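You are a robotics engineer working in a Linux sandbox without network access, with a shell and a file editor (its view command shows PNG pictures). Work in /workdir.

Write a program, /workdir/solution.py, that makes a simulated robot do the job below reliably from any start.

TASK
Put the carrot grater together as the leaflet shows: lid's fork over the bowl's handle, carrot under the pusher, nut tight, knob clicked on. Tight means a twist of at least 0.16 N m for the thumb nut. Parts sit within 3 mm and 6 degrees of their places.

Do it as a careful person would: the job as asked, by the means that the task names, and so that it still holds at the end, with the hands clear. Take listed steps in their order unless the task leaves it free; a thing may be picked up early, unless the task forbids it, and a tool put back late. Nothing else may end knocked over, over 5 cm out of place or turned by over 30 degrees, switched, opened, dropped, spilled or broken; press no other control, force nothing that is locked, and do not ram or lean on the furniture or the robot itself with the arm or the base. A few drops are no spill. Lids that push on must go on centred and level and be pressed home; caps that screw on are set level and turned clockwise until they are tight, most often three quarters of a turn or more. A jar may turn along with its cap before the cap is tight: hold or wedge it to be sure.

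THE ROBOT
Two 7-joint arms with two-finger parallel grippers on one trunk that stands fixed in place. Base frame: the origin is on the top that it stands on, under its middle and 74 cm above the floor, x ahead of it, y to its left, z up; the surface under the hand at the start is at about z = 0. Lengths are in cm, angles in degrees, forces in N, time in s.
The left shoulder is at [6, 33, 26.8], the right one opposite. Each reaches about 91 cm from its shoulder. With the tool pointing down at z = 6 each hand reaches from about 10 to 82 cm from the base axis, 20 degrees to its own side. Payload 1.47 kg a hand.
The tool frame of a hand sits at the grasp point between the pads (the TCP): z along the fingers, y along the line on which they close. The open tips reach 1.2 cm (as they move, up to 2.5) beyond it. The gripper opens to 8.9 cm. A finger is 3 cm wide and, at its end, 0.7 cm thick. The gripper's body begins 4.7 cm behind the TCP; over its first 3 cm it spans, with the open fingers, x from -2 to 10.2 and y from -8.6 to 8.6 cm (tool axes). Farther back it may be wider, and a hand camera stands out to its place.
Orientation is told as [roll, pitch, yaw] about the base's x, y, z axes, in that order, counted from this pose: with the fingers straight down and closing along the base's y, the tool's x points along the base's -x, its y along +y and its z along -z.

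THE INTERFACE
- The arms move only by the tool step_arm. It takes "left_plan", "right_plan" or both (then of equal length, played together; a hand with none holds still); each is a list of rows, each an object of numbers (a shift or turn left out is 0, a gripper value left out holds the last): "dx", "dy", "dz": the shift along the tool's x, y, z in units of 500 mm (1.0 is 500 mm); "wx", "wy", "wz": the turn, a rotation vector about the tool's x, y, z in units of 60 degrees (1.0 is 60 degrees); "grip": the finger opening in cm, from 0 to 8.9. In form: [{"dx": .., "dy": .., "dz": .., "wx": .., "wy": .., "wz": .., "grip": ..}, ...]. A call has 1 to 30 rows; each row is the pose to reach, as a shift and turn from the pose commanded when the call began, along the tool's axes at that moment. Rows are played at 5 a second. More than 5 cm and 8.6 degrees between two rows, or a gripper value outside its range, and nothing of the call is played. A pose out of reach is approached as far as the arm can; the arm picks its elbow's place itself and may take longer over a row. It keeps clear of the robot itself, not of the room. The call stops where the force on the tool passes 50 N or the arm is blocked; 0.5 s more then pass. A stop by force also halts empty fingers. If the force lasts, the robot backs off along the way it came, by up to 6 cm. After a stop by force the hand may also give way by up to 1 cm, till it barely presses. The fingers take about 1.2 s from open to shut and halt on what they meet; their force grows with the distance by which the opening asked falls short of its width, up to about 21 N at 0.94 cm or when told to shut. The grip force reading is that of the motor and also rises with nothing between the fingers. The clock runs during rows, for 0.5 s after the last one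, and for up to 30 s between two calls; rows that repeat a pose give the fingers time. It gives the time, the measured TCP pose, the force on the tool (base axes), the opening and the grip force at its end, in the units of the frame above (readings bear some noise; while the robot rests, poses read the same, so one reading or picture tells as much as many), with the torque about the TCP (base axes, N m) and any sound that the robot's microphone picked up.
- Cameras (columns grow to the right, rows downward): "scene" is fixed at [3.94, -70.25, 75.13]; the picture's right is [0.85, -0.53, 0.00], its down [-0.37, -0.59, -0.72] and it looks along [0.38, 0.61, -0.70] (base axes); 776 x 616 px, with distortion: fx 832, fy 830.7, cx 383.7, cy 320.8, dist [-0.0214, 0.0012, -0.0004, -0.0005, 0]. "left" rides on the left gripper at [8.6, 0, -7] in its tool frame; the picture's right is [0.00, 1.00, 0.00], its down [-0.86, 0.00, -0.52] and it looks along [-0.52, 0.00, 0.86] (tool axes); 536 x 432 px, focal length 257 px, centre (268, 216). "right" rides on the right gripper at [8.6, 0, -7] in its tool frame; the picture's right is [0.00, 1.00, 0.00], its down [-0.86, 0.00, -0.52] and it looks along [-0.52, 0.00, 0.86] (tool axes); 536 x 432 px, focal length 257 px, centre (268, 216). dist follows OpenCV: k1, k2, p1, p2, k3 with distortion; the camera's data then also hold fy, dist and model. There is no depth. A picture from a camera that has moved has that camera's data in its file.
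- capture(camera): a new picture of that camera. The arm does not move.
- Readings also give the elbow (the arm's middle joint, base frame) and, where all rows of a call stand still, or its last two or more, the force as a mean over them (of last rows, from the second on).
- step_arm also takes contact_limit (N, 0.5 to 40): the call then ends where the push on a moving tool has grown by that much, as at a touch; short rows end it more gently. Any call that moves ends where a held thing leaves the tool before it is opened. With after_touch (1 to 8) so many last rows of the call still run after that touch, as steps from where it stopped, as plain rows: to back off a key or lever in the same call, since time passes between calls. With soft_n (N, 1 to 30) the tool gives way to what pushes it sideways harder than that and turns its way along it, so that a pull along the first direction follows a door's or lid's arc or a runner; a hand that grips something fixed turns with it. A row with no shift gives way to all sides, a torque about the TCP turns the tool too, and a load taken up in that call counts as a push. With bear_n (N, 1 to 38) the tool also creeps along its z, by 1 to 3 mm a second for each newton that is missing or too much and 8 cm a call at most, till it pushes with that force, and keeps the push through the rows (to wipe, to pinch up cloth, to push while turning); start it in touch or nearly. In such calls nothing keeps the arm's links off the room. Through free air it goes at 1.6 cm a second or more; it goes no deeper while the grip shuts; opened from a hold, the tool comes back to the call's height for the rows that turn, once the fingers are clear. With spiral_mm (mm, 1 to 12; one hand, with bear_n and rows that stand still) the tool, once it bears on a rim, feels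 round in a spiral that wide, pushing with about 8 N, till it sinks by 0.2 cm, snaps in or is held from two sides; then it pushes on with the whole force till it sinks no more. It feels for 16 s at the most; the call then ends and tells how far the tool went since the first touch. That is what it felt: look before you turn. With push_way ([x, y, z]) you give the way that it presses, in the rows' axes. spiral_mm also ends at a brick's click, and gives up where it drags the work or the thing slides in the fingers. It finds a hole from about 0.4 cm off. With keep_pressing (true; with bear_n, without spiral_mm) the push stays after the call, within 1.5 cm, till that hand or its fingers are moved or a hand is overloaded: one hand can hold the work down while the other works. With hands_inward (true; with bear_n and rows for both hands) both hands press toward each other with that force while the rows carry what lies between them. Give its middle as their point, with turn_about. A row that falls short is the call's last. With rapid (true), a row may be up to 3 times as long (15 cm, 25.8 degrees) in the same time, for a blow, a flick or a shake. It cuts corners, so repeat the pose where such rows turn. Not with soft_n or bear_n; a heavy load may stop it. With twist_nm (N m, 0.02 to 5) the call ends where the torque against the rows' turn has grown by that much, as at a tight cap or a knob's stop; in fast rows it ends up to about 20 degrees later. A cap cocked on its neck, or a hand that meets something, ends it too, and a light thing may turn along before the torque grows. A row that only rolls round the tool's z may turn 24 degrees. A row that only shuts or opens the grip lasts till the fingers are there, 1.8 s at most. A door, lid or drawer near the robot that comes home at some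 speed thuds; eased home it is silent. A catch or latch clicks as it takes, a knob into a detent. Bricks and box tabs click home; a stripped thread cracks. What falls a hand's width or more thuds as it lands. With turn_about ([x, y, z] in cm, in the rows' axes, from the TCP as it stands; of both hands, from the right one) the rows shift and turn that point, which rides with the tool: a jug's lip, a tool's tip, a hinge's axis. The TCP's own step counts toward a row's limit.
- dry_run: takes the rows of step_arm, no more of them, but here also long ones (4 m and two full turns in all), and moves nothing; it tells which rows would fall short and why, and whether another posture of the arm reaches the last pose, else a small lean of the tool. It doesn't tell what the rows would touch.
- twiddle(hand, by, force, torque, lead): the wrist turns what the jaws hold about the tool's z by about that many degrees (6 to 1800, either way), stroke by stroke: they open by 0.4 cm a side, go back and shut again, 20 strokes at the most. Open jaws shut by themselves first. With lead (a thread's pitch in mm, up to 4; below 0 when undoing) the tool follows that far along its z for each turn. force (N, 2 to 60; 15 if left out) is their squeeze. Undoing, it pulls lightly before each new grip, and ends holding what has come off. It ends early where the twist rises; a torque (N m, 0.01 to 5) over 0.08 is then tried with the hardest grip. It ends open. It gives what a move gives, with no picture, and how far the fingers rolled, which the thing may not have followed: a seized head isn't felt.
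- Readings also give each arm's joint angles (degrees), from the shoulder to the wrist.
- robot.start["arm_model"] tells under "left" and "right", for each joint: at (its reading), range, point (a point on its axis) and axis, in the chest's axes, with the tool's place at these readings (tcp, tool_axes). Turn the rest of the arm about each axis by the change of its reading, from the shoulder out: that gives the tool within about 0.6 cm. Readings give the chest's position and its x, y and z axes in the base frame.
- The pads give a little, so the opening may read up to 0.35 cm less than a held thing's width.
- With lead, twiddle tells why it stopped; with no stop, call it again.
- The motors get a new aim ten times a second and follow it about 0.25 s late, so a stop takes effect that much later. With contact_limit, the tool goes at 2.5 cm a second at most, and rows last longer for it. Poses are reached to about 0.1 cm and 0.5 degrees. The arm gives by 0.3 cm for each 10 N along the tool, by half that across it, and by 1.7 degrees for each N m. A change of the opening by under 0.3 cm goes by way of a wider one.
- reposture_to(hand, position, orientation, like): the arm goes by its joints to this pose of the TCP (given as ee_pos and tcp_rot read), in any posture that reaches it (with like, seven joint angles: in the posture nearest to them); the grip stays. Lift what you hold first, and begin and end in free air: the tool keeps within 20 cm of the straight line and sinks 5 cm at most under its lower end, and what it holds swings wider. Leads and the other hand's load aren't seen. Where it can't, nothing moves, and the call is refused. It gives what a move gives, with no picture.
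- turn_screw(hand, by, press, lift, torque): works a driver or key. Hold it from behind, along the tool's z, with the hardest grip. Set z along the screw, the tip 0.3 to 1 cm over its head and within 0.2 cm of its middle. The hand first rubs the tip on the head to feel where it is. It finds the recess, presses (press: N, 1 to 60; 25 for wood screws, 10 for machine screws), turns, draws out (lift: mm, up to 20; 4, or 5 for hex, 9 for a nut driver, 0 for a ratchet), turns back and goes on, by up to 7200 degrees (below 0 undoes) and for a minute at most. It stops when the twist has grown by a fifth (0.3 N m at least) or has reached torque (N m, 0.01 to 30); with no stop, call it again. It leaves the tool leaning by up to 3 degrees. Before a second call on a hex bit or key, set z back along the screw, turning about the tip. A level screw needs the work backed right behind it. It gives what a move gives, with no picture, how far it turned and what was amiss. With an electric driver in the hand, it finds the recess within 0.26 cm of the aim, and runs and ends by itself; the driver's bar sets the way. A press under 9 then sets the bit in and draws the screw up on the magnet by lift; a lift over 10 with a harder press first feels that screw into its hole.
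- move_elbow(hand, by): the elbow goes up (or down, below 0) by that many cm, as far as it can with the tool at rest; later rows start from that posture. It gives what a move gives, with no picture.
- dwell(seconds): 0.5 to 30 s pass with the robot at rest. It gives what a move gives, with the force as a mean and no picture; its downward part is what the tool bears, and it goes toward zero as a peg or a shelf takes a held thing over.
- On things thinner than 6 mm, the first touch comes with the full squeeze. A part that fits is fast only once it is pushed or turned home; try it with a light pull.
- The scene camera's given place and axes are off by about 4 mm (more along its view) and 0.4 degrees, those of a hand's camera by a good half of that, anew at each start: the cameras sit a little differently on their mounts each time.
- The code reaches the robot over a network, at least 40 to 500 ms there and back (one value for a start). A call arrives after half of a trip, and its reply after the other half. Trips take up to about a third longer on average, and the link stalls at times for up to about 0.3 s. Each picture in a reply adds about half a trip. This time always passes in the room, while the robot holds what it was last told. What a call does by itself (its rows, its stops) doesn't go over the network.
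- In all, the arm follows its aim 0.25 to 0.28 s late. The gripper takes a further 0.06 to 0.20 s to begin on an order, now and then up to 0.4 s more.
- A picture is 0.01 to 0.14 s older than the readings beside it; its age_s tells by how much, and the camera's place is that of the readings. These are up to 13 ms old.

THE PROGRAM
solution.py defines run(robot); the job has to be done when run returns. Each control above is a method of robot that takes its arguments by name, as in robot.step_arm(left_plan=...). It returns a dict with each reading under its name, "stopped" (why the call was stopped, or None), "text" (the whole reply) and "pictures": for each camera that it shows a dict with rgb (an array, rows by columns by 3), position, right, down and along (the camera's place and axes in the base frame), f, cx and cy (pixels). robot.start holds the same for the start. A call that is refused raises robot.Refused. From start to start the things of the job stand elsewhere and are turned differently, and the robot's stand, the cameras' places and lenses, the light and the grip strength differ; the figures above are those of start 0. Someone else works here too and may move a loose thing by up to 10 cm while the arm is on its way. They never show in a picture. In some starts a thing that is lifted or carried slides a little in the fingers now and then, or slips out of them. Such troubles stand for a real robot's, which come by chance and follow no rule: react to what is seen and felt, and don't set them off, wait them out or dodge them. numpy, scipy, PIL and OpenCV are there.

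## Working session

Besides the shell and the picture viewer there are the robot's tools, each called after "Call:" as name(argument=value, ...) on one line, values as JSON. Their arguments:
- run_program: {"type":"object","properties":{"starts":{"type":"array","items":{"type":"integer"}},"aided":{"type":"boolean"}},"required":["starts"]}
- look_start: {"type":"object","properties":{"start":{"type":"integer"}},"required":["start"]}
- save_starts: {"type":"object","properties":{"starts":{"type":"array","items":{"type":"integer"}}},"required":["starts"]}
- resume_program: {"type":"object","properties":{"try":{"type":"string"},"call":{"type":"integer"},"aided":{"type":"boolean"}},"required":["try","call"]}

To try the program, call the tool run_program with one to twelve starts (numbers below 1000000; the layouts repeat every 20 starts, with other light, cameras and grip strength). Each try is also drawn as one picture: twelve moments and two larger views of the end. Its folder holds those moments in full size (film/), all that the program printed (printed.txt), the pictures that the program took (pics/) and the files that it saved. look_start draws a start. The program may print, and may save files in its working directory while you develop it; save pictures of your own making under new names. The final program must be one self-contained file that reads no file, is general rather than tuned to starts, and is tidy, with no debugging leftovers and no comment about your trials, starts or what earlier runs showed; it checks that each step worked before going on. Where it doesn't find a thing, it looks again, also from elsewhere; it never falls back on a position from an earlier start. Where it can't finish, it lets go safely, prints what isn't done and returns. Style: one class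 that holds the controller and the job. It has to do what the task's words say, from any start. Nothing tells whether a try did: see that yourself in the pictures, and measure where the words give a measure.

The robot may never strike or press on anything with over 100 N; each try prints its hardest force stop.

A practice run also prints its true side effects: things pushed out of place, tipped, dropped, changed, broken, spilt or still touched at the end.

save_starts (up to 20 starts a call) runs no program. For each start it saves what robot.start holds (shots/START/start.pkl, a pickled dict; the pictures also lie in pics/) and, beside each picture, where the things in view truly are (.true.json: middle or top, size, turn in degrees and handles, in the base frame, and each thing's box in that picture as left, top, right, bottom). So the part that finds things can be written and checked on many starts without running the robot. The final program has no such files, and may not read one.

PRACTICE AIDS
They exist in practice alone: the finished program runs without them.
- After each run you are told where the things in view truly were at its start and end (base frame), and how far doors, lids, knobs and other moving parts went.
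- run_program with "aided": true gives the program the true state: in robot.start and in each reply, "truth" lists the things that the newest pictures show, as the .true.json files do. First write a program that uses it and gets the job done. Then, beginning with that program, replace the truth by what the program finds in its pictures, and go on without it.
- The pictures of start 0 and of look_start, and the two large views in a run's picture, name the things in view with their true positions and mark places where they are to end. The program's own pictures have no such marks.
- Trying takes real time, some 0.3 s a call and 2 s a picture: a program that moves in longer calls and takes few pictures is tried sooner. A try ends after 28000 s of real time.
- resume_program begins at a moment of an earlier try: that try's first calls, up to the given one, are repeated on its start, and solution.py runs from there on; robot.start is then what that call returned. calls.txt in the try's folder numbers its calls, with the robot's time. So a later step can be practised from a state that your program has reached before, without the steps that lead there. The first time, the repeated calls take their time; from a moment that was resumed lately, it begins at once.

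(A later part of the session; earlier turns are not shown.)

```bash
cd /workdir; cat src/c_vision.py
```

```text
# ---------------------------------------------------------------- colours

def hues(rgb):
    """Redness, blueness and lightness, as logarithms."""
    red, green, blue = np.moveaxis(np.log(np.maximum(rgb, 0) + 6), -1, 0)
    return np.stack([red - green, blue - green, (red + green + blue) / 3], axis=-1)


def table_tint(views):
    """The hues of the table top as one camera shows them: common ones, at a set distance from the board's wood."""
    samples = np.concatenate([hues(view.rgb[::4, ::4]).reshape(-1, 3) for view in views])
    samples = samples[samples[:, 2] > np.median(samples[:, 2]) - .7]
    counts, reds, blues = np.histogram2d(*samples[:, :2].T, 200, [(-1, 1)] * 2)
    both = cv2.GaussianBlur(counts, (0, 0), 1.5) * np.roll(cv2.GaussianBlur(counts, (0, 0), 4), (-30, 29), (0, 1))
    red, blue = np.unravel_index(both.argmax(), both.shape)
    return np.median(samples[length(samples[:, :2] - (reds[red], blues[blue])) < .04], axis=0)


def likeness(rgb, tint):
    """How well each pixel suits each of the colours, from 0 to 1."""
    def over(value, softness):
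        return np.clip(.5 + value / softness, 0, 1)

    red, blue, light = np.moveaxis(hues(rgb) - tint, -1, 0)
    orange = over(np.maximum(red - .44, .845 * red + .535 * blue - .22), .08)
    green = over(-red - .3 * blue - .08, .08)
    table = over(.055 - np.hypot(red, blue), .04)
    wood = over(red - blue - .47, .08) * (1 - orange) * (1 - green)
    grey = 1 - np.maximum.reduce([orange, green, table, wood])
    dark = np.maximum(grey * over(-.05 - light, .5), over(-1.2 - light, .3) * (1 - orange) * (1 - green))
    pale, shade = grey * over(light + .85, .2), grey * over(-.55 - light, .3)
    return np.stack([np.ones_like(grey), pale, grey, dark, orange, green, grey, dark, wood + table + shade])


# ---------------------------------------------------------------- fitting models to pictures
# A view holds the picture (`rgb`), the camera (`eye`, `focal`, `centre`), the `doubt` in its mount,
# the pose of its hand (`tool`) and the other things that stood around then (`scene`).

def altered(view, **changes):
    return Record(**{**vars(view), **changes})


def tinted(view, tint):
    """The view with its colours sorted out."""
    return altered(view, tint=tint, suits=np.float16(likeness(cv2.GaussianBlur(view.rgb, (0, 0), .7), tint)))


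def project(view, points):
    local = apply(inverse(view.eye), points)
    return view.focal * local[..., :2] / np.maximum(local[..., 2:], .1) + view.centre, local


def sight(view, pixels):
    rays = np.c_[(pixels - view.centre) / view.focal, np.ones(len(pixels))] @ view.eye[:3, :3].T
    return rays / length(rays)[:, None]


def in_picture(view, pixels, margin):
    """The lowest rows don't count: they can show the camera's housing."""
    return ((pixels > margin) & (pixels < np.multiply(view.rgb.shape[1::-1], (1, .9)) - margin)).all(axis=-1)


def outline(view, form, place):
    """The edges of a thing that a view should show: where, and between which colours."""
    eye = apply(inverse(place), view.eye[:3, 3])
    edges = np.concatenate([form.edges] + [np.reshape(s.contour(eye), (-1, 4, 3)) for s in form.drawn])
    facing = np.einsum('nij,nj->ni', edges[:, 2:], eye - edges[:, 0]) > 0
    crease = facing.all(axis=1) & ((edges[:, 2] * edges[:, 3]).sum(axis=1) < .85)
    lifted = edges[:, 0] + .012 * (edges[:, 2:] * facing[..., None]).sum(axis=1)
    pixels = project(view, apply(place, edges[:, 0]))[0]
    steps = project(view, apply(place, edges[:, 0] + edges[:, 1] * .1))[0] * 10 - pixels * 10
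    keep = (crease | (facing[:, 0] != facing[:, 1])) & in_picture(view, pixels, 4)
    points, pixels, steps = edges[keep, 0], pixels[keep], steps[keep]
    normals = steps[:, ::-1] * (1, -1) / (length(steps)[:, None] + 1e-9)
    direct = apply(place, lifted[keep]) - view.eye[:3, 3]
    rays = np.r_[direct / length(direct)[:, None],
                 sight(view, pixels - 1.5 * normals), sight(view, pixels + 1.5 * normals)]
    depth, colours = (a.reshape(3, -1) for a in cast([(form, place)] + view.scene, view.eye[:3, 3], rays))
    shown = (depth[0] > length(direct) - .03) & ~(depth[1:] < length(direct) - 2.5).any(axis=0)
    return Record(points=points[shown], pixels=pixels[shown], normals=normals[shown],
                  weights=np.minimum(length(steps[shown]) / 2, 1.5), sides=colours[1:, shown].T)


def find_edges(view, edges, reach):
    """The best few edges in the picture across each expected edge: their offsets and quality."""
    offsets = np.arange(-reach - 2.5, reach + 2.6, .5)
    across, along = edges.normals[:, None], edges.normals[:, None, ::-1] * (1, -1)
    strip = 0
    for aside in (-1.2, 0, 1.2):
        spots = (edges.pixels[:, None] + offsets[:, None] * across + aside * along).astype(np.float32)
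        strip = strip + cv2.remap(view.rgb, spots, None, cv2.INTER_CUBIC, borderMode=cv2.BORDER_REPLICATE) / 3
    slope = length(strip[:, 3:-1] - strip[:, 1:-3] + (strip[:, 4:] - strip[:, :-4]) / 2) / 2
    before, here, after = slope[:, 2:-4], slope[:, 3:-3], slope[:, 4:-2]
    peak = (here > before) & (here >= after)
    found = offsets[5:-5] + .25 * (before - after) / np.minimum(before - 2 * here + after, -1e-6)
    quality = peak * here ** 2 / (here ** 2 + (3 + .025 * strip[:, 5:-5].mean(axis=2)) ** 2)
    suits, row = .3 + .7 * likeness(strip, view.tint), np.arange(len(strip))
    sides = np.where(edges.sides == WHITE, STEEL, edges.sides)
    quality *= suits[sides[:, 0], row, 1:-9] * suits[sides[:, 1], row, 9:-1]
    best = np.argsort(-quality / (1 + (found / reach) ** 2), axis=1)[:, :4]
    return np.take_along_axis(found, best, 1), np.take_along_axis(quality, best, 1)


def edge_equations(view, edges, found, place, blur):
    """Normal equations that pull a thing (first six unknowns) and the camera onto found edges."""
    points = apply(place, edges.points)
    pixels, local = project(view, points)
    misses = found[0] - ((pixels - edges.pixels) * edges.normals).sum(axis=1)[:, None]
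    beliefs = found[1] * np.exp(-.5 * (misses / blur) ** 2)
    total = beliefs.sum(axis=1)
    miss, weights = (beliefs * misses).sum(axis=1) / (total + 1e-9), edges.weights * total / (total + .15)
    pull = np.c_[edges.normals, -(edges.normals * local[:, :2]).sum(axis=1) / local[:, 2]]
    pull *= view.focal / local[:, 2:]
    outer = pull @ view.eye[:3, :3].T
    slopes = np.c_[outer, np.radians(np.cross(points - place[:3, 3], outer)),
                   -pull, -np.radians(np.cross(local, pull))]
    weighted = slopes.T * weights / blur ** 2
    return weighted @ slopes, weighted @ miss, edges.weights @ beliefs.max(axis=1)


def fit(form, guess, views, spread, reach=6, pads=None):
    """Moves a thing from `guess` onto the edges in the views.

    `spread` is the doubt in the guess along and about the outer axes. A held thing is placed in the
    frame of the hand, and its spread refers to the frame `pads`. `support` is the share of the edges
    that the pictures bear out, and `remount` corrects the camera's mount.
    """
    measure = np.eye(12)
    if pads is not None:
        measure[:3, :3] = measure[3:6, 3:6] = pads[:3, :3].T
        measure[:3, 3:6] = np.radians(np.cross(pads[:3, 3] - guess[:3, 3], pads[:3, :3].T))
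    prior = measure.T @ np.diag(1 / np.square(np.r_[spread, [views[0].doubt] * 6])) @ measure
    place, remount = guess, pose()
    for reach in [reach] + [r for r in (6, 2.5) if r < reach]:
        traced = []
        for view in views:
            frame = pose() if pads is None else view.tool
            edges = outline(altered(view, eye=view.eye @ remount), form, frame @ place)
            if len(edges.points):
                traced.append((view, inverse(frame) @ view.eye, edges, find_edges(view, edges, reach)))
        for blur in np.geomspace(reach / 2, max(reach / 6, .7), 7):
            matrix, vector, seen = prior, prior @ np.r_[change(place, guess), change(remount, pose())], 0.
            for view, eye, edges, found in traced:
                terms = edge_equations(altered(view, eye=eye @ remount), edges, found, place, blur)
                matrix, vector, seen = matrix + terms[0], vector + terms[1], seen + terms[2]
            steps = np.linalg.solve(matrix, vector).reshape(4, 3)
            place, remount = nudged(place, *steps[:2]), remount @ pose(*steps[2:])
    expected = sum(edges.weights.sum() for _, _, edges, _ in traced)
    return Record(pose=place, remount=remount, support=seen / (expected + 3), expected=expected)


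def best(fits):
    return max(fits, key=lambda result: result.support)


def pad_frame(pinch, grip):
    """Where the pads touch a held part, with y from pad to pad and z along the part."""
    axis = apply(grip, [(pinch.x, 0, z) for z in np.linspace(pinch.low, pinch.high, 20)])
    middle = axis[length(axis - (fingertip(pinch.width) - 1) * UP).argmin()]
    return pose(middle, (0, np.degrees(np.arctan2(grip[0, 2], grip[2, 2])), 0))


def squeezed(pinch, grip):
    """A grip as the pads leave it: they centre the part and set it straight between them."""
    pads = pad_frame(pinch, grip)
    straighten = about(pads[:3, 3], np.degrees(np.cross(grip[:3, 2], pads[:3, 2])))
    return pose((0, -pads[1, 3], 0)) @ straighten @ grip


def fit_held(form, pinch, grip, views, odds):
    """Fits a held part. It has slid along the pads or swung about them if that fits better by the `odds`."""
    def slid(slide):
        return fit(form, slide @ grip, views, (.4, .03, .4, .7, 6, 4), 14, pad_frame(pinch, slide @ grip))

    pads, down = pad_frame(pinch, grip), CAMERA[:3, 1]
    firm = fit(form, grip, views, (.02, .02, .02, .3, .3, .3), pads=pads)
    slides = [pose(), pose(.6 * down), pose(-.6 * down)] + [about(pads[:3, 3], (0, turn, 0)) for turn in (-8, 8)]
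    loose = best(map(slid, slides))
    if loose.support < .45:
        loose = best([loose] + [slid(pose(-depth * grip[:3, 2])) for depth in np.arange(.8, form.radius, .8)])
    return loose if loose.support > odds * firm.support else firm


# ---------------------------------------------------------------- finding things

def staged(view, scene):
    """The view with more things in it. A coarse grid holds their `depth` and their `known` colour."""
    row, column = np.mgrid[2:view.rgb.shape[0]:4, 2:view.rgb.shape[1]:4]
    met = cast(scene, view.eye[:3, 3], sight(view, np.c_[column.ravel(), row.ravel()]))
    depth, colour = (values.reshape(row.shape) for values in met)
    return altered(view, scene=view.scene + scene, depth=np.minimum(depth, view.depth),
                   known=np.where(depth < view.depth, colour, view.known))


def screened(view, colour):
    """The view with the `open` pixels: those where a thing of that colour would stand out."""
    alike = (colour,) if colour in (ORANGE, GREEN, BLACK) else (WHITE, STEEL, CLEAR)
    free = ~np.isin(view.known, (NOTHING, FINGER) + alike)
    free = cv2.erode(np.uint8(free), np.ones((3, 3)))
    return altered(view, open=cv2.resize(free, view.rgb.shape[1::-1], interpolation=cv2.INTER_NEAREST) > 0)


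def match(kind, places, views, blank=0):
    """For each pose: how well a part covers its own colours in the views, and stands out from them.

    Where the views can't tell, the result is `blank`.
    """
    form, every = kind.form, len(kind.form.edges) // 150 + 1
    inner = (form.edges[:, 0] - .15 * form.edges[:, 2:].sum(axis=1))[::every]
    points = places[:, None, :3, 3] + inner @ places[:, :3, :3].transpose(0, 2, 1)
    around = np.array([spin(angle)[:2, 0] for angle in range(0, 360, 15)])
    colours = np.r_[form.colours[::every], [kind.sign[0]] * len(around)]
    weights = np.bincount(form.colours[::every])[form.colours[::every]] ** -.7
    weights = np.r_[weights / weights.sum(), [-.6 / len(around)] * len(around)]
    total, count = .3 * blank, .3
    for view in views:
        pixels = project(view, points)[0]
        halo = np.take_along_axis(pixels, (pixels @ around.T).argmax(axis=1)[..., None], 1) + 5 * around
        pixels = np.concatenate([pixels, halo], axis=1)
        inside = in_picture(view, pixels, 1)
        column, row = np.moveaxis(np.int32(pixels + .5) * inside[..., None], -1, 0)
        inside &= view.open[row, column]
        total = total + (view.suits[colours, row, column] * inside) @ weights
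        count = count + inside @ np.maximum(weights, 0)
    return total / count


def patches(view, colour, radius):
    """Rays through round patches of a colour, about `radius` wide, and the height of the ground."""
    mask = np.uint8((view.suits[colour] > .5) & view.open)
    _, labels, stats, _ = cv2.connectedComponentsWithStats(1 - mask, connectivity=4)
    mask[stats[labels, cv2.CC_STAT_AREA] < 60 * radius ** 2] = 1
    width = cv2.GaussianBlur(cv2.distanceTransform(mask, cv2.DIST_L2, 5), (0, 0), 1)
    row, column = np.nonzero((width == cv2.dilate(width, np.ones((9, 9)))) & (width > 2))
    rays, reach = sight(view, np.c_[column, row]), view.depth[row // 4, column // 4]
    size = width[row, column] * reach / view.focal / radius
    good = (size > .45) & (size < 1.9) & (rays[:, 2] < -.3)
    rays, centres = rays[good], sight(view, np.c_[column, row][good] // 4 * 4 + 2)
    return zip(rays, view.eye[2, 3] + reach[good] * centres[:, 2])


def orientations(kind, leans):
    """The ways in which a part can be turned at some leans, as far as they look different."""
    found = []
    for tip in leans:
        headings = range(0, 360 if tip % 180 else kind.period or 1, 10)
        rolls = range(0, 360 if tip % 180 and kind.period == 360 else 1, 30)
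        found += [spin(heading) @ pose(turn=(0, tip, 0)) @ spin(roll) for heading, roll in product(headings, rolls)]
    return np.array(found)


def in_bowl(kind, bowl, views):
    """Guesses for the spindle in the bowl, where white is lost on white: it leans on the rim, or it stands."""
    shafts = [pose((7.8, 0, 7.15), (0, 0, aside)) @ pose(turn=(0, tip, 0)) @ pose(-along * UP)
              for aside, tip, along in product(range(-40, 41, 10), (50, 60, 70), (6, 8, 10, 12))]
    leaning = guesses(kind, views, [bowl @ spin(angle) @ shafts for angle in range(0, 360, 3)])
    standing = [fit(kind.form, bowl @ pose((x, y, 1)), views, (1, 1, .1, .01, .01, 5), 14)
                for x, y in product(np.linspace(-5.6, 5.6, 9), repeat=2) if np.hypot(x, y) < 6.3]
    return leaning[:4] + [best(standing).pose]


def clear_height(kind, turned, spot):
    """How high a spot of a part is over the part's lowest point, for each way in which it is turned."""
    return -(turned[:, 2, :3] @ (np.r_[kind.form.edges[::3, 0], [(0, 0, 0)]] - spot).T).min(axis=1)


def stances(kind, angle):
    """The ways in which a part can rest at a lean."""
    turned = orientations(kind, [angle])
    heights = clear_height(kind, turned, kind.form.middle)
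    return turned[heights < heights.min() + .15]


def candidates(kind, views, groups):
    """Batches of poses that put a part behind the patches of its colour. A group is some turns and a lift."""
    colour, spot, radius = kind.sign
    rays = [(view.eye[:3, 3], *patch) for view in views for patch in patches(view, colour, radius)]
    for turned, lift in groups:
        heights = lift + clear_height(kind, turned, spot)[:, None]
        for eye, ray, ground in rays:
            places = turned.copy()
            places[:, :3, 3] = eye + ray * (ground + heights - eye[2]) / ray[2] - turned[:, :3, :3] @ spot
            yield places


def guesses(kind, views, batches):
    """The likeliest pose of each batch, the best first and without repeats."""
    found, kept = [], []
    for places in batches:
        scores = match(kind, places, views)
        found.append((scores.max(), places[scores.argmax()]))
    for score, place in sorted(found, key=lambda pair: -pair[0]):
        if score > .2 and all(length(place[:3, 3] - other[:3, 3]) > 1 or abs(lean(place) - lean(other)) > 8
                              for other in kept):
            kept.append(place)
    return kept


def best_views(form, place, views, count):
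    """The views that show most of a thing."""
    def shown(view):
        pixels, local = project(view, apply(place, form.edges[::5, 0]))
        inside = in_picture(view, pixels, 4)
        column, row = np.int32(pixels[inside]).T // 4
        return ((view.depth[row, column] > length(local[inside]) - 3) / length(local[inside])).sum()

    return sorted(views, key=shown)[-count:]


def twins(kind, place, views):
    """The poses of a part that are easily taken for `place`."""
    middle = apply(place, kind.form.middle)
    if lying(place):
        rolls = range(0, kind.period % 90 or 1, 15)
        return [about(middle, (0, 0, turn)) @ place @ spin(roll) for turn, roll in product((0, 180), rolls)]
    if kind.period == 360:
        turned = np.array([place @ spin(angle) for angle in range(0, 360, 5)])
        return [place, turned[match(kind, turned, views).argmax()]]
    return [place @ spin(angle) for angle in np.arange(0, kind.period or 1, 23)]


def upended(kind, place):
    return place @ about(kind.sign[1], (180, 0, 0))


def either_end(kind, place):
    """The pose, and the same upside down if the part can rest on either face."""
    return [place, upended(kind, place)] if max(kind.leans) > 135 and not lying(place) else [place]


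def ground_under(kind, place, scene):
    """The heights of what is under a part, counted from the part's lowest point."""
    middle, points = apply(place, kind.form.middle), apply(place, kind.form.edges[::7, 0])
    rays = (points - middle) * (.5, .5, 0) - 20 * UP
    depth = cast(scene, middle + 20 * UP, rays / length(rays)[:, None])[0]
    heights = middle[2] + 20 - 20 * depth / length(rays)
    return np.where(heights < middle[2] + 1, heights, -1).clip(-1) - min(points[:, 2].min(), place[2, 3])


def grounded(kind, place, view):
    """A part moved along the line of sight till it rests on what is under it."""
    way = apply(place, kind.form.middle) - view.eye[:3, 3]
    return nudged(place, way * ground_under(kind, place, view.scene[1:]).max().clip(-1.5, 1.5) / min(way[2], -3))


def tilted(kind, place, angle):
    """A part tipped about its middle till it leans by an angle."""
    axis = np.cross(UP, place[:3, 2]) + (1e-6, 0, 0)
    return about(apply(place, kind.form.middle), axis / length(axis) * (angle - lean(place))) @ place


def rest_angle(kind, place):
    """The nearest of the angles at which a part can rest."""
    return min(kind.leans, key=lambda angle: abs(angle - lean(place)))


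def rested(kind, place, scene):
    """The pose that a part falls into when it is let go."""
    place = tilted(kind, place, max(angle for angle in kind.leans if angle < lean(place) + 10))
    return raised(place, ground_under(kind, place, scene).max())


def borne(kind, place, scene):
    """Whether a part neither floats nor has sunk into the ground."""
    points = apply(place, kind.form.edges[:, 0])
    return gap(points, np.zeros(len(points)), scene) < .45 and ground_under(kind, place, scene).min() < .25


def rating(kind, result, views):
    """How far both edges and colours bear out a fit."""
    return result.support + .5 * match(kind, result.pose[None], views, .5)[0]


def settle(kind, guess, views):
    """Fits a part near a guess. It rests squarely on something unless it clearly looks tipped."""
    def turned(places, spread):
        fits = [fit(kind.form, twin, views, spread) for place in places for twin in twins(kind, place, views)]
        return max(fits, key=lambda result: result.support - .04 * (lean(result.pose) > 135))

    views = [screened(view, kind.sign[0]) for view in views]
    first = fit(kind.form, guess, views, (.7, .7, .2, .01, .01, 5), 10).pose
    level = [grounded(kind, tilted(kind, end, rest_angle(kind, end)), views[-1]) for end in either_end(kind, first)]
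    result = turned(level, (.3, .3, .02, .01, .01, 8))
    tipped = best(fit(kind.form, place, views, (.3, .3, .3, 4, 4, 5)) for place in (result.pose, first))
    far = np.radians(abs(lean(tipped.pose) - rest_angle(kind, tipped.pose))) * kind.form.radius > .6
    if tipped.support > (1.04 if far else 1.12) * result.support and borne(kind, tipped.pose, views[-1].scene[1:]):
        result = turned(either_end(kind, tipped.pose), (.2, .2, .2, 2, 2, 8))
    return altered(result, score=rating(kind, result, views))


def find(kind, views, fallen=False, bowl=None):
    """The best fit of a part anywhere in the views, or None. It may have `fallen` onto things, or into a `bowl`."""
    views, trials = [screened(view, kind.sign[0]) for view in views], []
    likely = guesses(kind, views, candidates(kind, views, [(stances(kind, angle), 0) for angle in kind.leans]))[:9]
    if fallen:
        askew = orientations(kind, range(10, 180, 10))
        likely += guesses(kind, views, candidates(kind, views, [(askew, lift) for lift in (0, 2.5, 5)]))[:6]
    for guess in likely + ([] if bowl is None else in_bowl(kind, bowl, views)):
        near = best_views(kind.form, guess, views, 3)
        tilt = 5 if fallen else .01
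        result = fit(kind.form, guess, near, (.7, .7, .3, tilt, tilt, 5), 6 + 2 * kind.sign[2])
        trials.append((rating(kind, result, near), result.pose, near))
    fits = [settle(kind, place, near) for _, place, near in sorted(trials, key=lambda trial: trial[0])[-3:]]
    return max(fits, key=lambda result: result.score, default=None)
```

```bash
cd /workdir; cp solution.py keep/v050.py
```

```text
(no output)
```

Call:
run_program(starts=[3000,3001,3002,3003,3004,3005,3006,3007,3008,3009,3010,3011])

```text
start 3000: the program ran to its end; ended at 944 s after 425 calls; force stops 0; side effects: none; picture: runs/050_start3000/film.png
truly, at the start (base frame, cm): drive spindle middle [52.2, 33.5, 8.7], turned 103.0 degrees; grating disc middle [41.7, -26.9, 1.8], turned -39.0 degrees; grater lid middle [25.4, 27.6, 3.7], turned 84.0 degrees; carrot piece middle [17.2, -26.6, 1.3], turned 88.0 degrees; food pusher middle [24.1, 3.8, 3.2], turned -155.0 degrees; crank arm middle [22.9, -9.0, 2.3], turned 55.0 degrees; thumb nut middle [50.5, -2.7, 1.7], turned 158.0 degrees; crank knob middle [25.2, -30.8, 1.5], turned 59.0 degrees; leaflet middle [64.2, 3.0, 13.3], turned -90.0 degrees; grater bowl middle [39.2, 1.6, 4.3], turned -90.0 degrees; grater board middle [37.2, 3.0, 1.9], turned -90.0 degrees
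truly, at the end (base frame, cm): drive spindle middle [39.2, 3.0, 9.5], turned -6.0 degrees; grating disc middle [39.2, 3.0, 6.6], turned -92.0 degrees; grater lid middle [39.2, 2.3, 9.1], turned -91.0 degrees; food pusher middle [39.1, 7.6, 12.1], turned -138.0 degrees; crank arm middle [39.2, 0.2, 15.9], turned -90.0 degrees; thumb nut middle [39.2, 3.0, 16.7], turned 163.0 degrees; crank knob middle [39.2, -2.8, 17.2], turned 31.0 degrees
The grater is put together.

start 3001: the program ran to its end; ended at 810 s after 402 calls; force stops 0; side effects: none; picture: runs/050_start3001/film.png
truly, at the start (base frame, cm): drive spindle middle [51.2, 11.0, 8.7], turned 2.0 degrees; grating disc middle [36.5, -30.0, 1.5], turned 78.0 degrees; grater lid middle [38.5, 33.3, 3.7], turned -26.0 degrees; carrot piece middle [23.0, -5.3, 2.9], turned 38.0 degrees; food pusher middle [55.4, 35.5, 2.2], turned -99.0 degrees; crank arm middle [23.3, -13.1, 2.3], turned -100.0 degrees; thumb nut middle [17.2, -22.7, 0.7], turned -166.0 degrees; crank knob middle [28.3, -6.0, 2.5], turned -113.0 degrees; grater bowl middle [39.2, 1.6, 4.3], turned -90.0 degrees; leaflet middle [64.9, 1.8, 13.3], turned -90.0 degrees; grater board middle [37.2, 3.0, 1.9], turned -90.0 degrees
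truly, at the end (base frame, cm): drive spindle middle [39.2, 3.0, 9.5], turned -96.0 degrees; grating disc middle [39.2, 3.0, 6.6], turned -94.0 degrees; grater lid middle [39.2, 2.3, 9.1], turned -91.0 degrees; food pusher middle [39.2, 7.6, 12.1], turned -168.0 degrees; crank arm middle [39.2, 0.2, 15.9], turned -90.0 degrees; thumb nut middle [39.2, 3.0, 16.7], turned -18.0 degrees; crank knob middle [39.2, -2.8, 17.2], turned -135.0 degrees
The grater is put together.

start 3002: the program ran to its end; ended at 1038 s after 463 calls; force stops 0; side effects: none; picture: runs/050_start3002/film.png
truly, at the start (base frame, cm): drive spindle middle [57.3, 16.3, 7.7], turned 97.0 degrees; grating disc middle [35.1, -36.3, 1.8], turned -56.0 degrees; grater lid middle [25.7, 13.1, 3.7], turned -63.0 degrees; carrot piece middle [16.2, -32.2, 1.9], turned 121.0 degrees; food pusher middle [48.5, 18.9, 3.2], turned -99.0 degrees; crank arm middle [25.1, -13.5, 2.3], turned -134.0 degrees; thumb nut middle [18.4, -18.4, 0.7], turned 43.0 degrees; crank knob middle [21.9, -40.8, 2.5], turned -85.0 degrees; leaflet middle [64.2, -12.0, 13.3], turned -90.0 degrees; grater bowl middle [39.2, -13.4, 4.3], turned -90.0 degrees; grater board middle [37.2, -12.0, 1.9], turned -90.0 degrees
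truly, at the end (base frame, cm): drive spindle middle [39.3, -12.0, 9.5], turned -6.0 degrees; grating disc middle [39.2, -12.0, 6.6], turned 87.0 degrees; grater lid middle [39.2, -12.7, 9.1], turned -89.0 degrees; food pusher middle [39.1, -7.4, 12.1], turned -88.0 degrees; crank arm middle [39.2, -14.7, 15.9], turned -90.0 degrees; thumb nut middle [39.3, -12.0, 16.7], turned -91.0 degrees; crank knob middle [39.2, -17.8, 17.2], turned -70.0 degrees
Trouble: the crank slipped out of the fingers.
Trouble: the fingers did not close on the crank.
Trouble: the crank is not where it was.
The grater is put together.

start 3003: the program ran to its end; ended at 988 s after 413 calls; force stops 0; side effects: none; picture: runs/050_start3003/film.png
truly, at the start (base frame, cm): drive spindle middle [51.4, 31.1, 7.7], turned -13.0 degrees; grating disc middle [44.2, -30.2, 1.8], turned -18.0 degrees; grater lid middle [29.2, 21.6, 3.7], turned -107.0 degrees; carrot piece middle [17.4, -30.2, 1.3], turned 100.0 degrees; food pusher middle [55.6, 24.6, 2.2], turned -179.0 degrees; crank arm middle [15.3, -12.0, 1.3], turned -23.0 degrees; thumb nut middle [33.8, -17.8, 1.7], turned 154.0 degrees; crank knob middle [24.4, -35.3, 1.5], turned -168.0 degrees; leaflet middle [64.2, -2.0, 13.3], turned -90.0 degrees; grater bowl middle [39.2, -3.4, 4.3], turned -90.0 degrees; grater board middle [37.2, -2.0, 1.9], turned -90.0 degrees
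truly, at the end (base frame, cm): drive spindle middle [39.2, -2.0, 9.5], turned -96.0 degrees; grating disc middle [39.2, -2.0, 6.6], turned -3.0 degrees; grater lid middle [39.2, -2.7, 9.1], turned -90.0 degrees; food pusher middle [39.2, 2.6, 12.1], turned 107.0 degrees; crank arm middle [39.2, -4.8, 15.9], turned -90.0 degrees; thumb nut middle [39.2, -2.0, 16.7], turned 30.0 degrees; crank knob middle [39.2, -7.8, 17.2], turned -29.0 degrees
The grater is put together.

start 3004: the program ran to its end; ended at 863 s after 427 calls; force stops 0; side effects: none; picture: runs/050_start3004/film.png
truly, at the start (base frame, cm): drive spindle middle [41.4, 28.9, 8.7], turned -134.0 degrees; grating disc middle [29.6, -28.4, 1.7], turned -28.0 degrees; grater lid middle [26.3, 28.4, 3.7], turned -166.0 degrees; carrot piece middle [13.5, 5.8, 1.9], turned 43.0 degrees; food pusher middle [42.6, 21.8, 3.2], turned 60.0 degrees; crank arm middle [22.6, 0.8, 2.3], turned 73.0 degrees; thumb nut middle [12.2, -6.4, 0.7], turned -95.0 degrees; crank knob middle [28.5, 1.0, 2.5], turned 86.0 degrees; leaflet middle [64.2, 3.0, 13.3], turned -90.0 degrees; grater bowl middle [39.2, 1.6, 4.3], turned -90.0 degrees; grater board middle [37.2, 3.0, 1.9], turned -90.0 degrees
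truly, at the end (base frame, cm): drive spindle middle [39.3, 3.0, 9.5], turned 174.0 degrees; grating disc middle [39.3, 3.0, 6.6], turned -100.0 degrees; grater lid middle [39.3, 2.3, 9.1], turned -90.0 degrees; food pusher middle [39.2, 7.6, 12.1], turned 33.0 degrees; crank arm middle [39.2, 0.2, 15.9], turned -91.0 degrees; thumb nut middle [39.3, 3.0, 16.7], turned 73.0 degrees; crank knob middle [39.2, -2.8, 17.2], turned 53.0 degrees
Trouble: the carrot slipped out of the fingers.
The grater is put together.

start 3005: the program ran to its end; ended at 811 s after 380 calls; force stops 0; side effects: none; picture: runs/050_start3005/film.png
truly, at the start (base frame, cm): drive spindle middle [44.3, 13.6, 8.7], turned 88.0 degrees; grating disc middle [49.6, -47.9, 1.8], turned 85.0 degrees; grater lid middle [26.6, 3.6, 3.7], turned -19.0 degrees; carrot piece middle [28.6, -52.3, 1.9], turned 65.0 degrees; food pusher middle [46.9, -3.8, 3.2], turned -153.0 degrees; crank arm middle [14.4, -25.1, 1.3], turned -46.0 degrees; thumb nut middle [27.4, -20.6, 1.7], turned -11.0 degrees; crank knob middle [18.3, -41.6, 1.5], turned 110.0 degrees; grater bowl middle [39.2, -18.4, 4.3], turned -90.0 degrees; grater board middle [37.2, -17.0, 1.9], turned -90.0 degrees; leaflet middle [64.2, -17.0, 13.3], turned -90.0 degrees
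truly, at the end (base frame, cm): drive spindle middle [39.2, -17.0, 9.5], turned -6.0 degrees; grating disc middle [39.2, -17.0, 6.6], turned 87.0 degrees; grater lid middle [39.1, -17.7, 9.1], turned -91.0 degrees; carrot piece middle [39.1, -12.3, 8.0], turned 138.0 degrees; food pusher middle [39.2, -12.4, 12.1], turned -141.0 degrees; crank arm middle [39.2, -19.7, 15.9], turned -90.0 degrees; thumb nut middle [39.2, -17.0, 16.7], turned -157.0 degrees; crank knob middle [39.2, -22.8, 17.2], turned 55.0 degrees
The grater is put together.

start 3006: the program ran to its end; ended at 976 s after 451 calls; force stops 0; side effects: none; picture: runs/050_start3006/film.png
truly, at the start (base frame, cm): drive spindle middle [52.1, 22.5, 8.7], turned -18.0 degrees; grating disc middle [44.7, -29.5, 1.8], turned -70.0 degrees; grater lid middle [26.8, 15.7, 3.7], turned 22.0 degrees; carrot piece middle [24.4, -35.1, 2.9], turned -162.0 degrees; food pusher middle [47.1, 8.6, 3.2], turned -38.0 degrees; crank arm middle [11.7, -21.9, 1.3], turned -149.0 degrees; thumb nut middle [32.1, -24.2, 1.7], turned 71.0 degrees; crank knob middle [19.5, -7.3, 1.1], turned 80.0 degrees; leaflet middle [64.2, -7.0, 13.3], turned -90.0 degrees; grater bowl middle [39.2, -8.4, 4.3], turned -90.0 degrees; grater board middle [37.2, -7.0, 1.9], turned -90.0 degrees
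truly, at the end (base frame, cm): drive spindle middle [39.2, -7.0, 9.5], turned -94.0 degrees; grating disc middle [39.2, -7.0, 6.6], turned -91.0 degrees; grater lid middle [39.2, -7.6, 9.1], turned -90.0 degrees; carrot piece middle [39.1, -2.3, 8.0], turned -48.0 degrees; food pusher middle [39.2, -2.3, 12.1], turned -46.0 degrees; crank arm middle [39.3, -9.7, 15.9], turned -89.0 degrees; thumb nut middle [39.2, -7.0, 16.7], turned -56.0 degrees; crank knob middle [39.3, -12.8, 17.2], turned -96.0 degrees
Trouble: the crank slipped out of the fingers.
The grater is put together.

start 3007: the program ran to its end; ended at 957 s after 410 calls; force stops 0; side effects: none; picture: runs/050_start3007/film.png
truly, at the start (base frame, cm): drive spindle middle [51.6, 26.8, 1.3], turned -126.0 degrees; grating disc middle [30.3, -49.1, 1.6], turned 85.0 degrees; grater lid middle [31.2, 11.8, 3.7], turned -82.0 degrees; carrot piece middle [18.2, -37.7, 1.3], turned -85.0 degrees; food pusher middle [46.3, -4.5, 3.2], turned 90.0 degrees; crank arm middle [17.2, -28.9, 1.3], turned -82.0 degrees; thumb nut middle [23.9, -23.5, 1.7], turned 24.0 degrees; crank knob middle [19.5, -45.1, 1.5], turned -49.0 degrees; grater bowl middle [39.2, -18.4, 4.3], turned -90.0 degrees; grater board middle [37.2, -17.0, 1.9], turned -90.0 degrees; leaflet middle [64.6, -18.2, 13.3], turned -89.0 degrees
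truly, at the end (base frame, cm): drive spindle middle [39.2, -17.0, 9.5], turned -97.0 degrees; grating disc middle [39.2, -17.0, 6.6], turned 175.0 degrees; grater lid middle [39.2, -17.7, 9.1], turned -90.0 degrees; carrot piece middle [39.1, -12.4, 8.0], turned 113.0 degrees; food pusher middle [39.2, -12.4, 12.1], turned 110.0 degrees; crank arm middle [39.2, -19.7, 15.9], turned -91.0 degrees; thumb nut middle [39.2, -17.0, 16.7], turned -112.0 degrees; crank knob middle [39.1, -22.8, 17.2], turned -112.0 degrees
The grater is put together.

start 3008: the program ran to its end; ended at 1027 s after 426 calls; force stops 0; side effects: none; picture: runs/050_start3008/film.png
truly, at the start (base frame, cm): drive spindle middle [50.4, 34.5, 7.7], turned 172.0 degrees; grating disc middle [39.2, -36.7, 0.8], turned 129.0 degrees; grater lid middle [30.7, 35.7, 3.5], turned 116.0 degrees; carrot piece middle [7.7, -9.2, 1.9], turned -90.0 degrees; food pusher middle [31.4, 17.2, 3.2], turned 122.0 degrees; crank arm middle [13.0, -24.7, 1.3], turned 100.0 degrees; thumb nut middle [46.7, -14.0, 1.7], turned 6.0 degrees; crank knob middle [23.5, -13.1, 2.5], turned 1.0 degrees; grater bowl middle [34.2, 1.6, 4.3], turned -90.0 degrees; grater board middle [32.2, 3.0, 1.9], turned -90.0 degrees; leaflet middle [59.6, 7.8, 13.3], turned -89.0 degrees
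truly, at the end (base frame, cm): drive spindle middle [34.2, 3.0, 9.5], turned 175.0 degrees; grating disc middle [34.2, 3.0, 6.6], turned 176.0 degrees; grater lid middle [34.2, 2.3, 9.1], turned -90.0 degrees; food pusher middle [34.2, 7.6, 12.1], turned 127.0 degrees; crank arm middle [34.2, 0.2, 15.9], turned -90.0 degrees; thumb nut middle [34.2, 3.0, 16.7], turned -150.0 degrees; crank knob middle [34.2, -2.8, 17.2], turned -26.0 degrees
Trouble: the lid is not where it was.
The grater is put together.

start 3009: the program ran to its end; ended at 871 s after 385 calls; force stops 0; side effects: none; picture: runs/050_start3009/film.png
truly, at the start (base frame, cm): drive spindle middle [54.1, 14.7, 7.7], turned 73.0 degrees; grating disc middle [43.7, -36.7, 1.8], turned 3.0 degrees; grater lid middle [27.0, 8.5, 3.7], turned -59.0 degrees; carrot piece middle [16.2, -43.2, 1.9], turned -19.0 degrees; food pusher middle [23.0, -18.0, 3.2], turned -33.0 degrees; crank arm middle [41.4, -52.7, 1.3], turned 150.0 degrees; thumb nut middle [18.7, -27.6, 0.7], turned 155.0 degrees; crank knob middle [19.0, -35.5, 1.5], turned 137.0 degrees; grater bowl middle [39.2, -18.4, 4.3], turned -90.0 degrees; grater board middle [37.2, -17.0, 1.9], turned -90.0 degrees; leaflet middle [64.8, -18.0, 13.3], turned -90.0 degrees
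truly, at the end (base frame, cm): drive spindle middle [39.2, -17.1, 9.5], turned -6.0 degrees; grating disc middle [39.2, -17.0, 6.6], turned -2.0 degrees; grater lid middle [39.2, -17.7, 9.1], turned -90.0 degrees; food pusher middle [39.1, -12.4, 12.1], turned -12.0 degrees; crank arm middle [39.2, -19.8, 15.9], turned -90.0 degrees; thumb nut middle [39.2, -17.1, 16.7], turned 114.0 degrees; crank knob middle [39.2, -22.9, 17.2], turned 85.0 degrees
The grater is put together.

start 3010: the program ran to its end; ended at 846 s after 390 calls; force stops 0; side effects: none; picture: runs/050_start3010/film.png
truly, at the start (base frame, cm): drive spindle middle [49.7, 11.4, 8.7], turned 51.0 degrees; grating disc middle [44.9, -43.9, 1.8], turned 13.0 degrees; grater lid middle [30.4, 10.2, 3.7], turned 15.0 degrees; carrot piece middle [20.6, -51.0, 1.9], turned -22.0 degrees; food pusher middle [28.7, -4.6, 3.2], turned 27.0 degrees; crank arm middle [28.9, -40.8, 2.3], turned -50.0 degrees; thumb nut middle [26.0, -15.8, 1.7], turned 133.0 degrees; crank knob middle [15.5, -40.3, 1.5], turned 36.0 degrees; grater bowl middle [39.2, -18.4, 4.3], turned -90.0 degrees; grater board middle [37.2, -17.0, 1.9], turned -90.0 degrees; leaflet middle [64.6, -17.0, 13.3], turned -90.0 degrees
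truly, at the end (base frame, cm): drive spindle middle [39.2, -17.0, 9.5], turned -6.0 degrees; grating disc middle [39.2, -17.0, 6.6], turned 88.0 degrees; grater lid middle [39.2, -17.7, 9.1], turned -91.0 degrees; carrot piece middle [39.1, -12.4, 8.0], turned 63.0 degrees; food pusher middle [39.2, -12.4, 12.1], turned 48.0 degrees; crank arm middle [39.2, -19.8, 15.9], turned -90.0 degrees; thumb nut middle [39.2, -17.0, 16.7], turned 68.0 degrees; crank knob middle [39.2, -22.8, 17.2], turned 29.0 degrees
The grater is put together.

start 3011: the program ran to its end; ended at 914 s after 397 calls; force stops 0; side effects: none; picture: runs/050_start3011/film.png
truly, at the start (base frame, cm): drive spindle middle [49.3, 41.2, 1.3], turned 40.0 degrees; grating disc middle [45.8, -34.1, 1.6], turned -82.0 degrees; grater lid middle [35.5, 23.7, 3.7], turned -174.0 degrees; carrot piece middle [21.7, -13.5, 2.9], turned -160.0 degrees; food pusher middle [50.9, 22.9, 3.2], turned 81.0 degrees; crank arm middle [22.4, 0.3, 2.3], turned -45.0 degrees; thumb nut middle [13.7, -10.9, 0.7], turned -164.0 degrees; crank knob middle [22.9, -29.0, 2.5], turned 57.0 degrees; grater bowl middle [39.2, -3.4, 4.3], turned -90.0 degrees; leaflet middle [64.9, -0.3, 13.3], turned -89.0 degrees; grater board middle [37.2, -2.0, 1.9], turned -90.0 degrees
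truly, at the end (base frame, cm): drive spindle middle [39.2, -2.1, 9.5], turned 84.0 degrees; grating disc middle [39.2, -2.1, 6.6], turned 87.0 degrees; grater lid middle [39.1, -2.7, 9.1], turned -90.0 degrees; food pusher middle [39.1, 2.6, 12.1], turned 57.0 degrees; crank arm middle [39.2, -4.8, 15.9], turned -90.0 degrees; thumb nut middle [39.2, -2.1, 16.7], turned 73.0 degrees; crank knob middle [39.1, -7.9, 17.2], turned 153.0 degrees
The grater is put together.
```

```bash
cd /workdir; ls dev keep; ls runs/050_start3000; head -5 runs/050_start3000/calls.txt | cut -c1-300; grep -n "> tighten" -A75 runs/049_start1032/log.txt | cut -c1-210 | (head -22; echo ...; tail -32)
```

```text
dev:
M0.pkl
all.py
b1.py
base.py
build.py
e1.py
e10.py
e2.py
e3.py
e4.py
e5.py
e6.py
e7.py
e8.py
e9.py
fall.py
fall2.py
g1.py
g2.py
g3.py
h2.py
h3.py
held.py
k1.py
kin.py
layouts.py
lg
lib.py
mkresume.py
models.py
mont.py
n1.py
ortho.py
over0.png
over1.png
overview.py
pm.py
slide.py
sub.py
t1.png
t2.png
t_drop.py
t_flip.py
t_log.py
t_mix.py
t_shove.py
t_state.py
t_survey.py
t_w.py
v1.py
v2.py
v3.py
v4.py
v5.py
v6.py
v7.py
zoom.py

keep:
src_before048
v045.py
v050.py
calls.txt
film
film.png
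pics
printed.txt
solution.py
1 2.2 s step_arm
2 8.9 s step_arm
3 11.4 s step_arm
4 12.5 s move_elbow
5 14.6 s step_arm
360: 925.9 > tighten 
361- 925.9  > cage 1.34
362- 947.1   play right <11> = True {'contact_limit': 4} at [39.98 -9.16 16.16] h-85 t60 off [-0.16  0.01  0.05] F [-0.1, -0.3, -0.2] T [0.0, -0.02, 0.01] g 2.77  
363- 949.5   swing_crank right <0> = None 
364- 949.5  > screw 
365- 962.8   set_grip left 0 = None 2.54 F 27.2
366- 972.8   set_grip left 0 = None 2.56 F 27.8
367- 982.9   set_grip left 0 = None 2.59 F 27.7
368- 993.0   set_grip left 0 = None 2.58 F 28.1
369-1003.0   set_grip left 0 = None 2.64 F 27.9
370-1012.8   set_grip left 0 = None 2.6 F 27.7
371-1022.6   set_grip left 0 = None 2.57 F 28.4
372-1032.7   set_grip left 0 = None 2.57 F 28.1
373-1042.9   set_grip left 0 = None 2.62 F 27.6
374-1053.2   set_grip left 0 = None 2.64 F 27.9
375-1063.2   set_grip left 0 = None 2.59 F 27.7
376-1073.2   set_grip left 0 = None 2.6 F 27.6
377-1083.3   set_grip left 0 = None 2.62 F 27.3
378-1093.1   set_grip left 0 = None 2.58 F 28.0
379-1102.9   set_grip left 0 = None 2.63 F 28.0
380-1113.2   set_grip left 0 = None 2.61 F 28.2
381-1124.8   set_grip left 0 = None 2.6 F 26.7
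...
```

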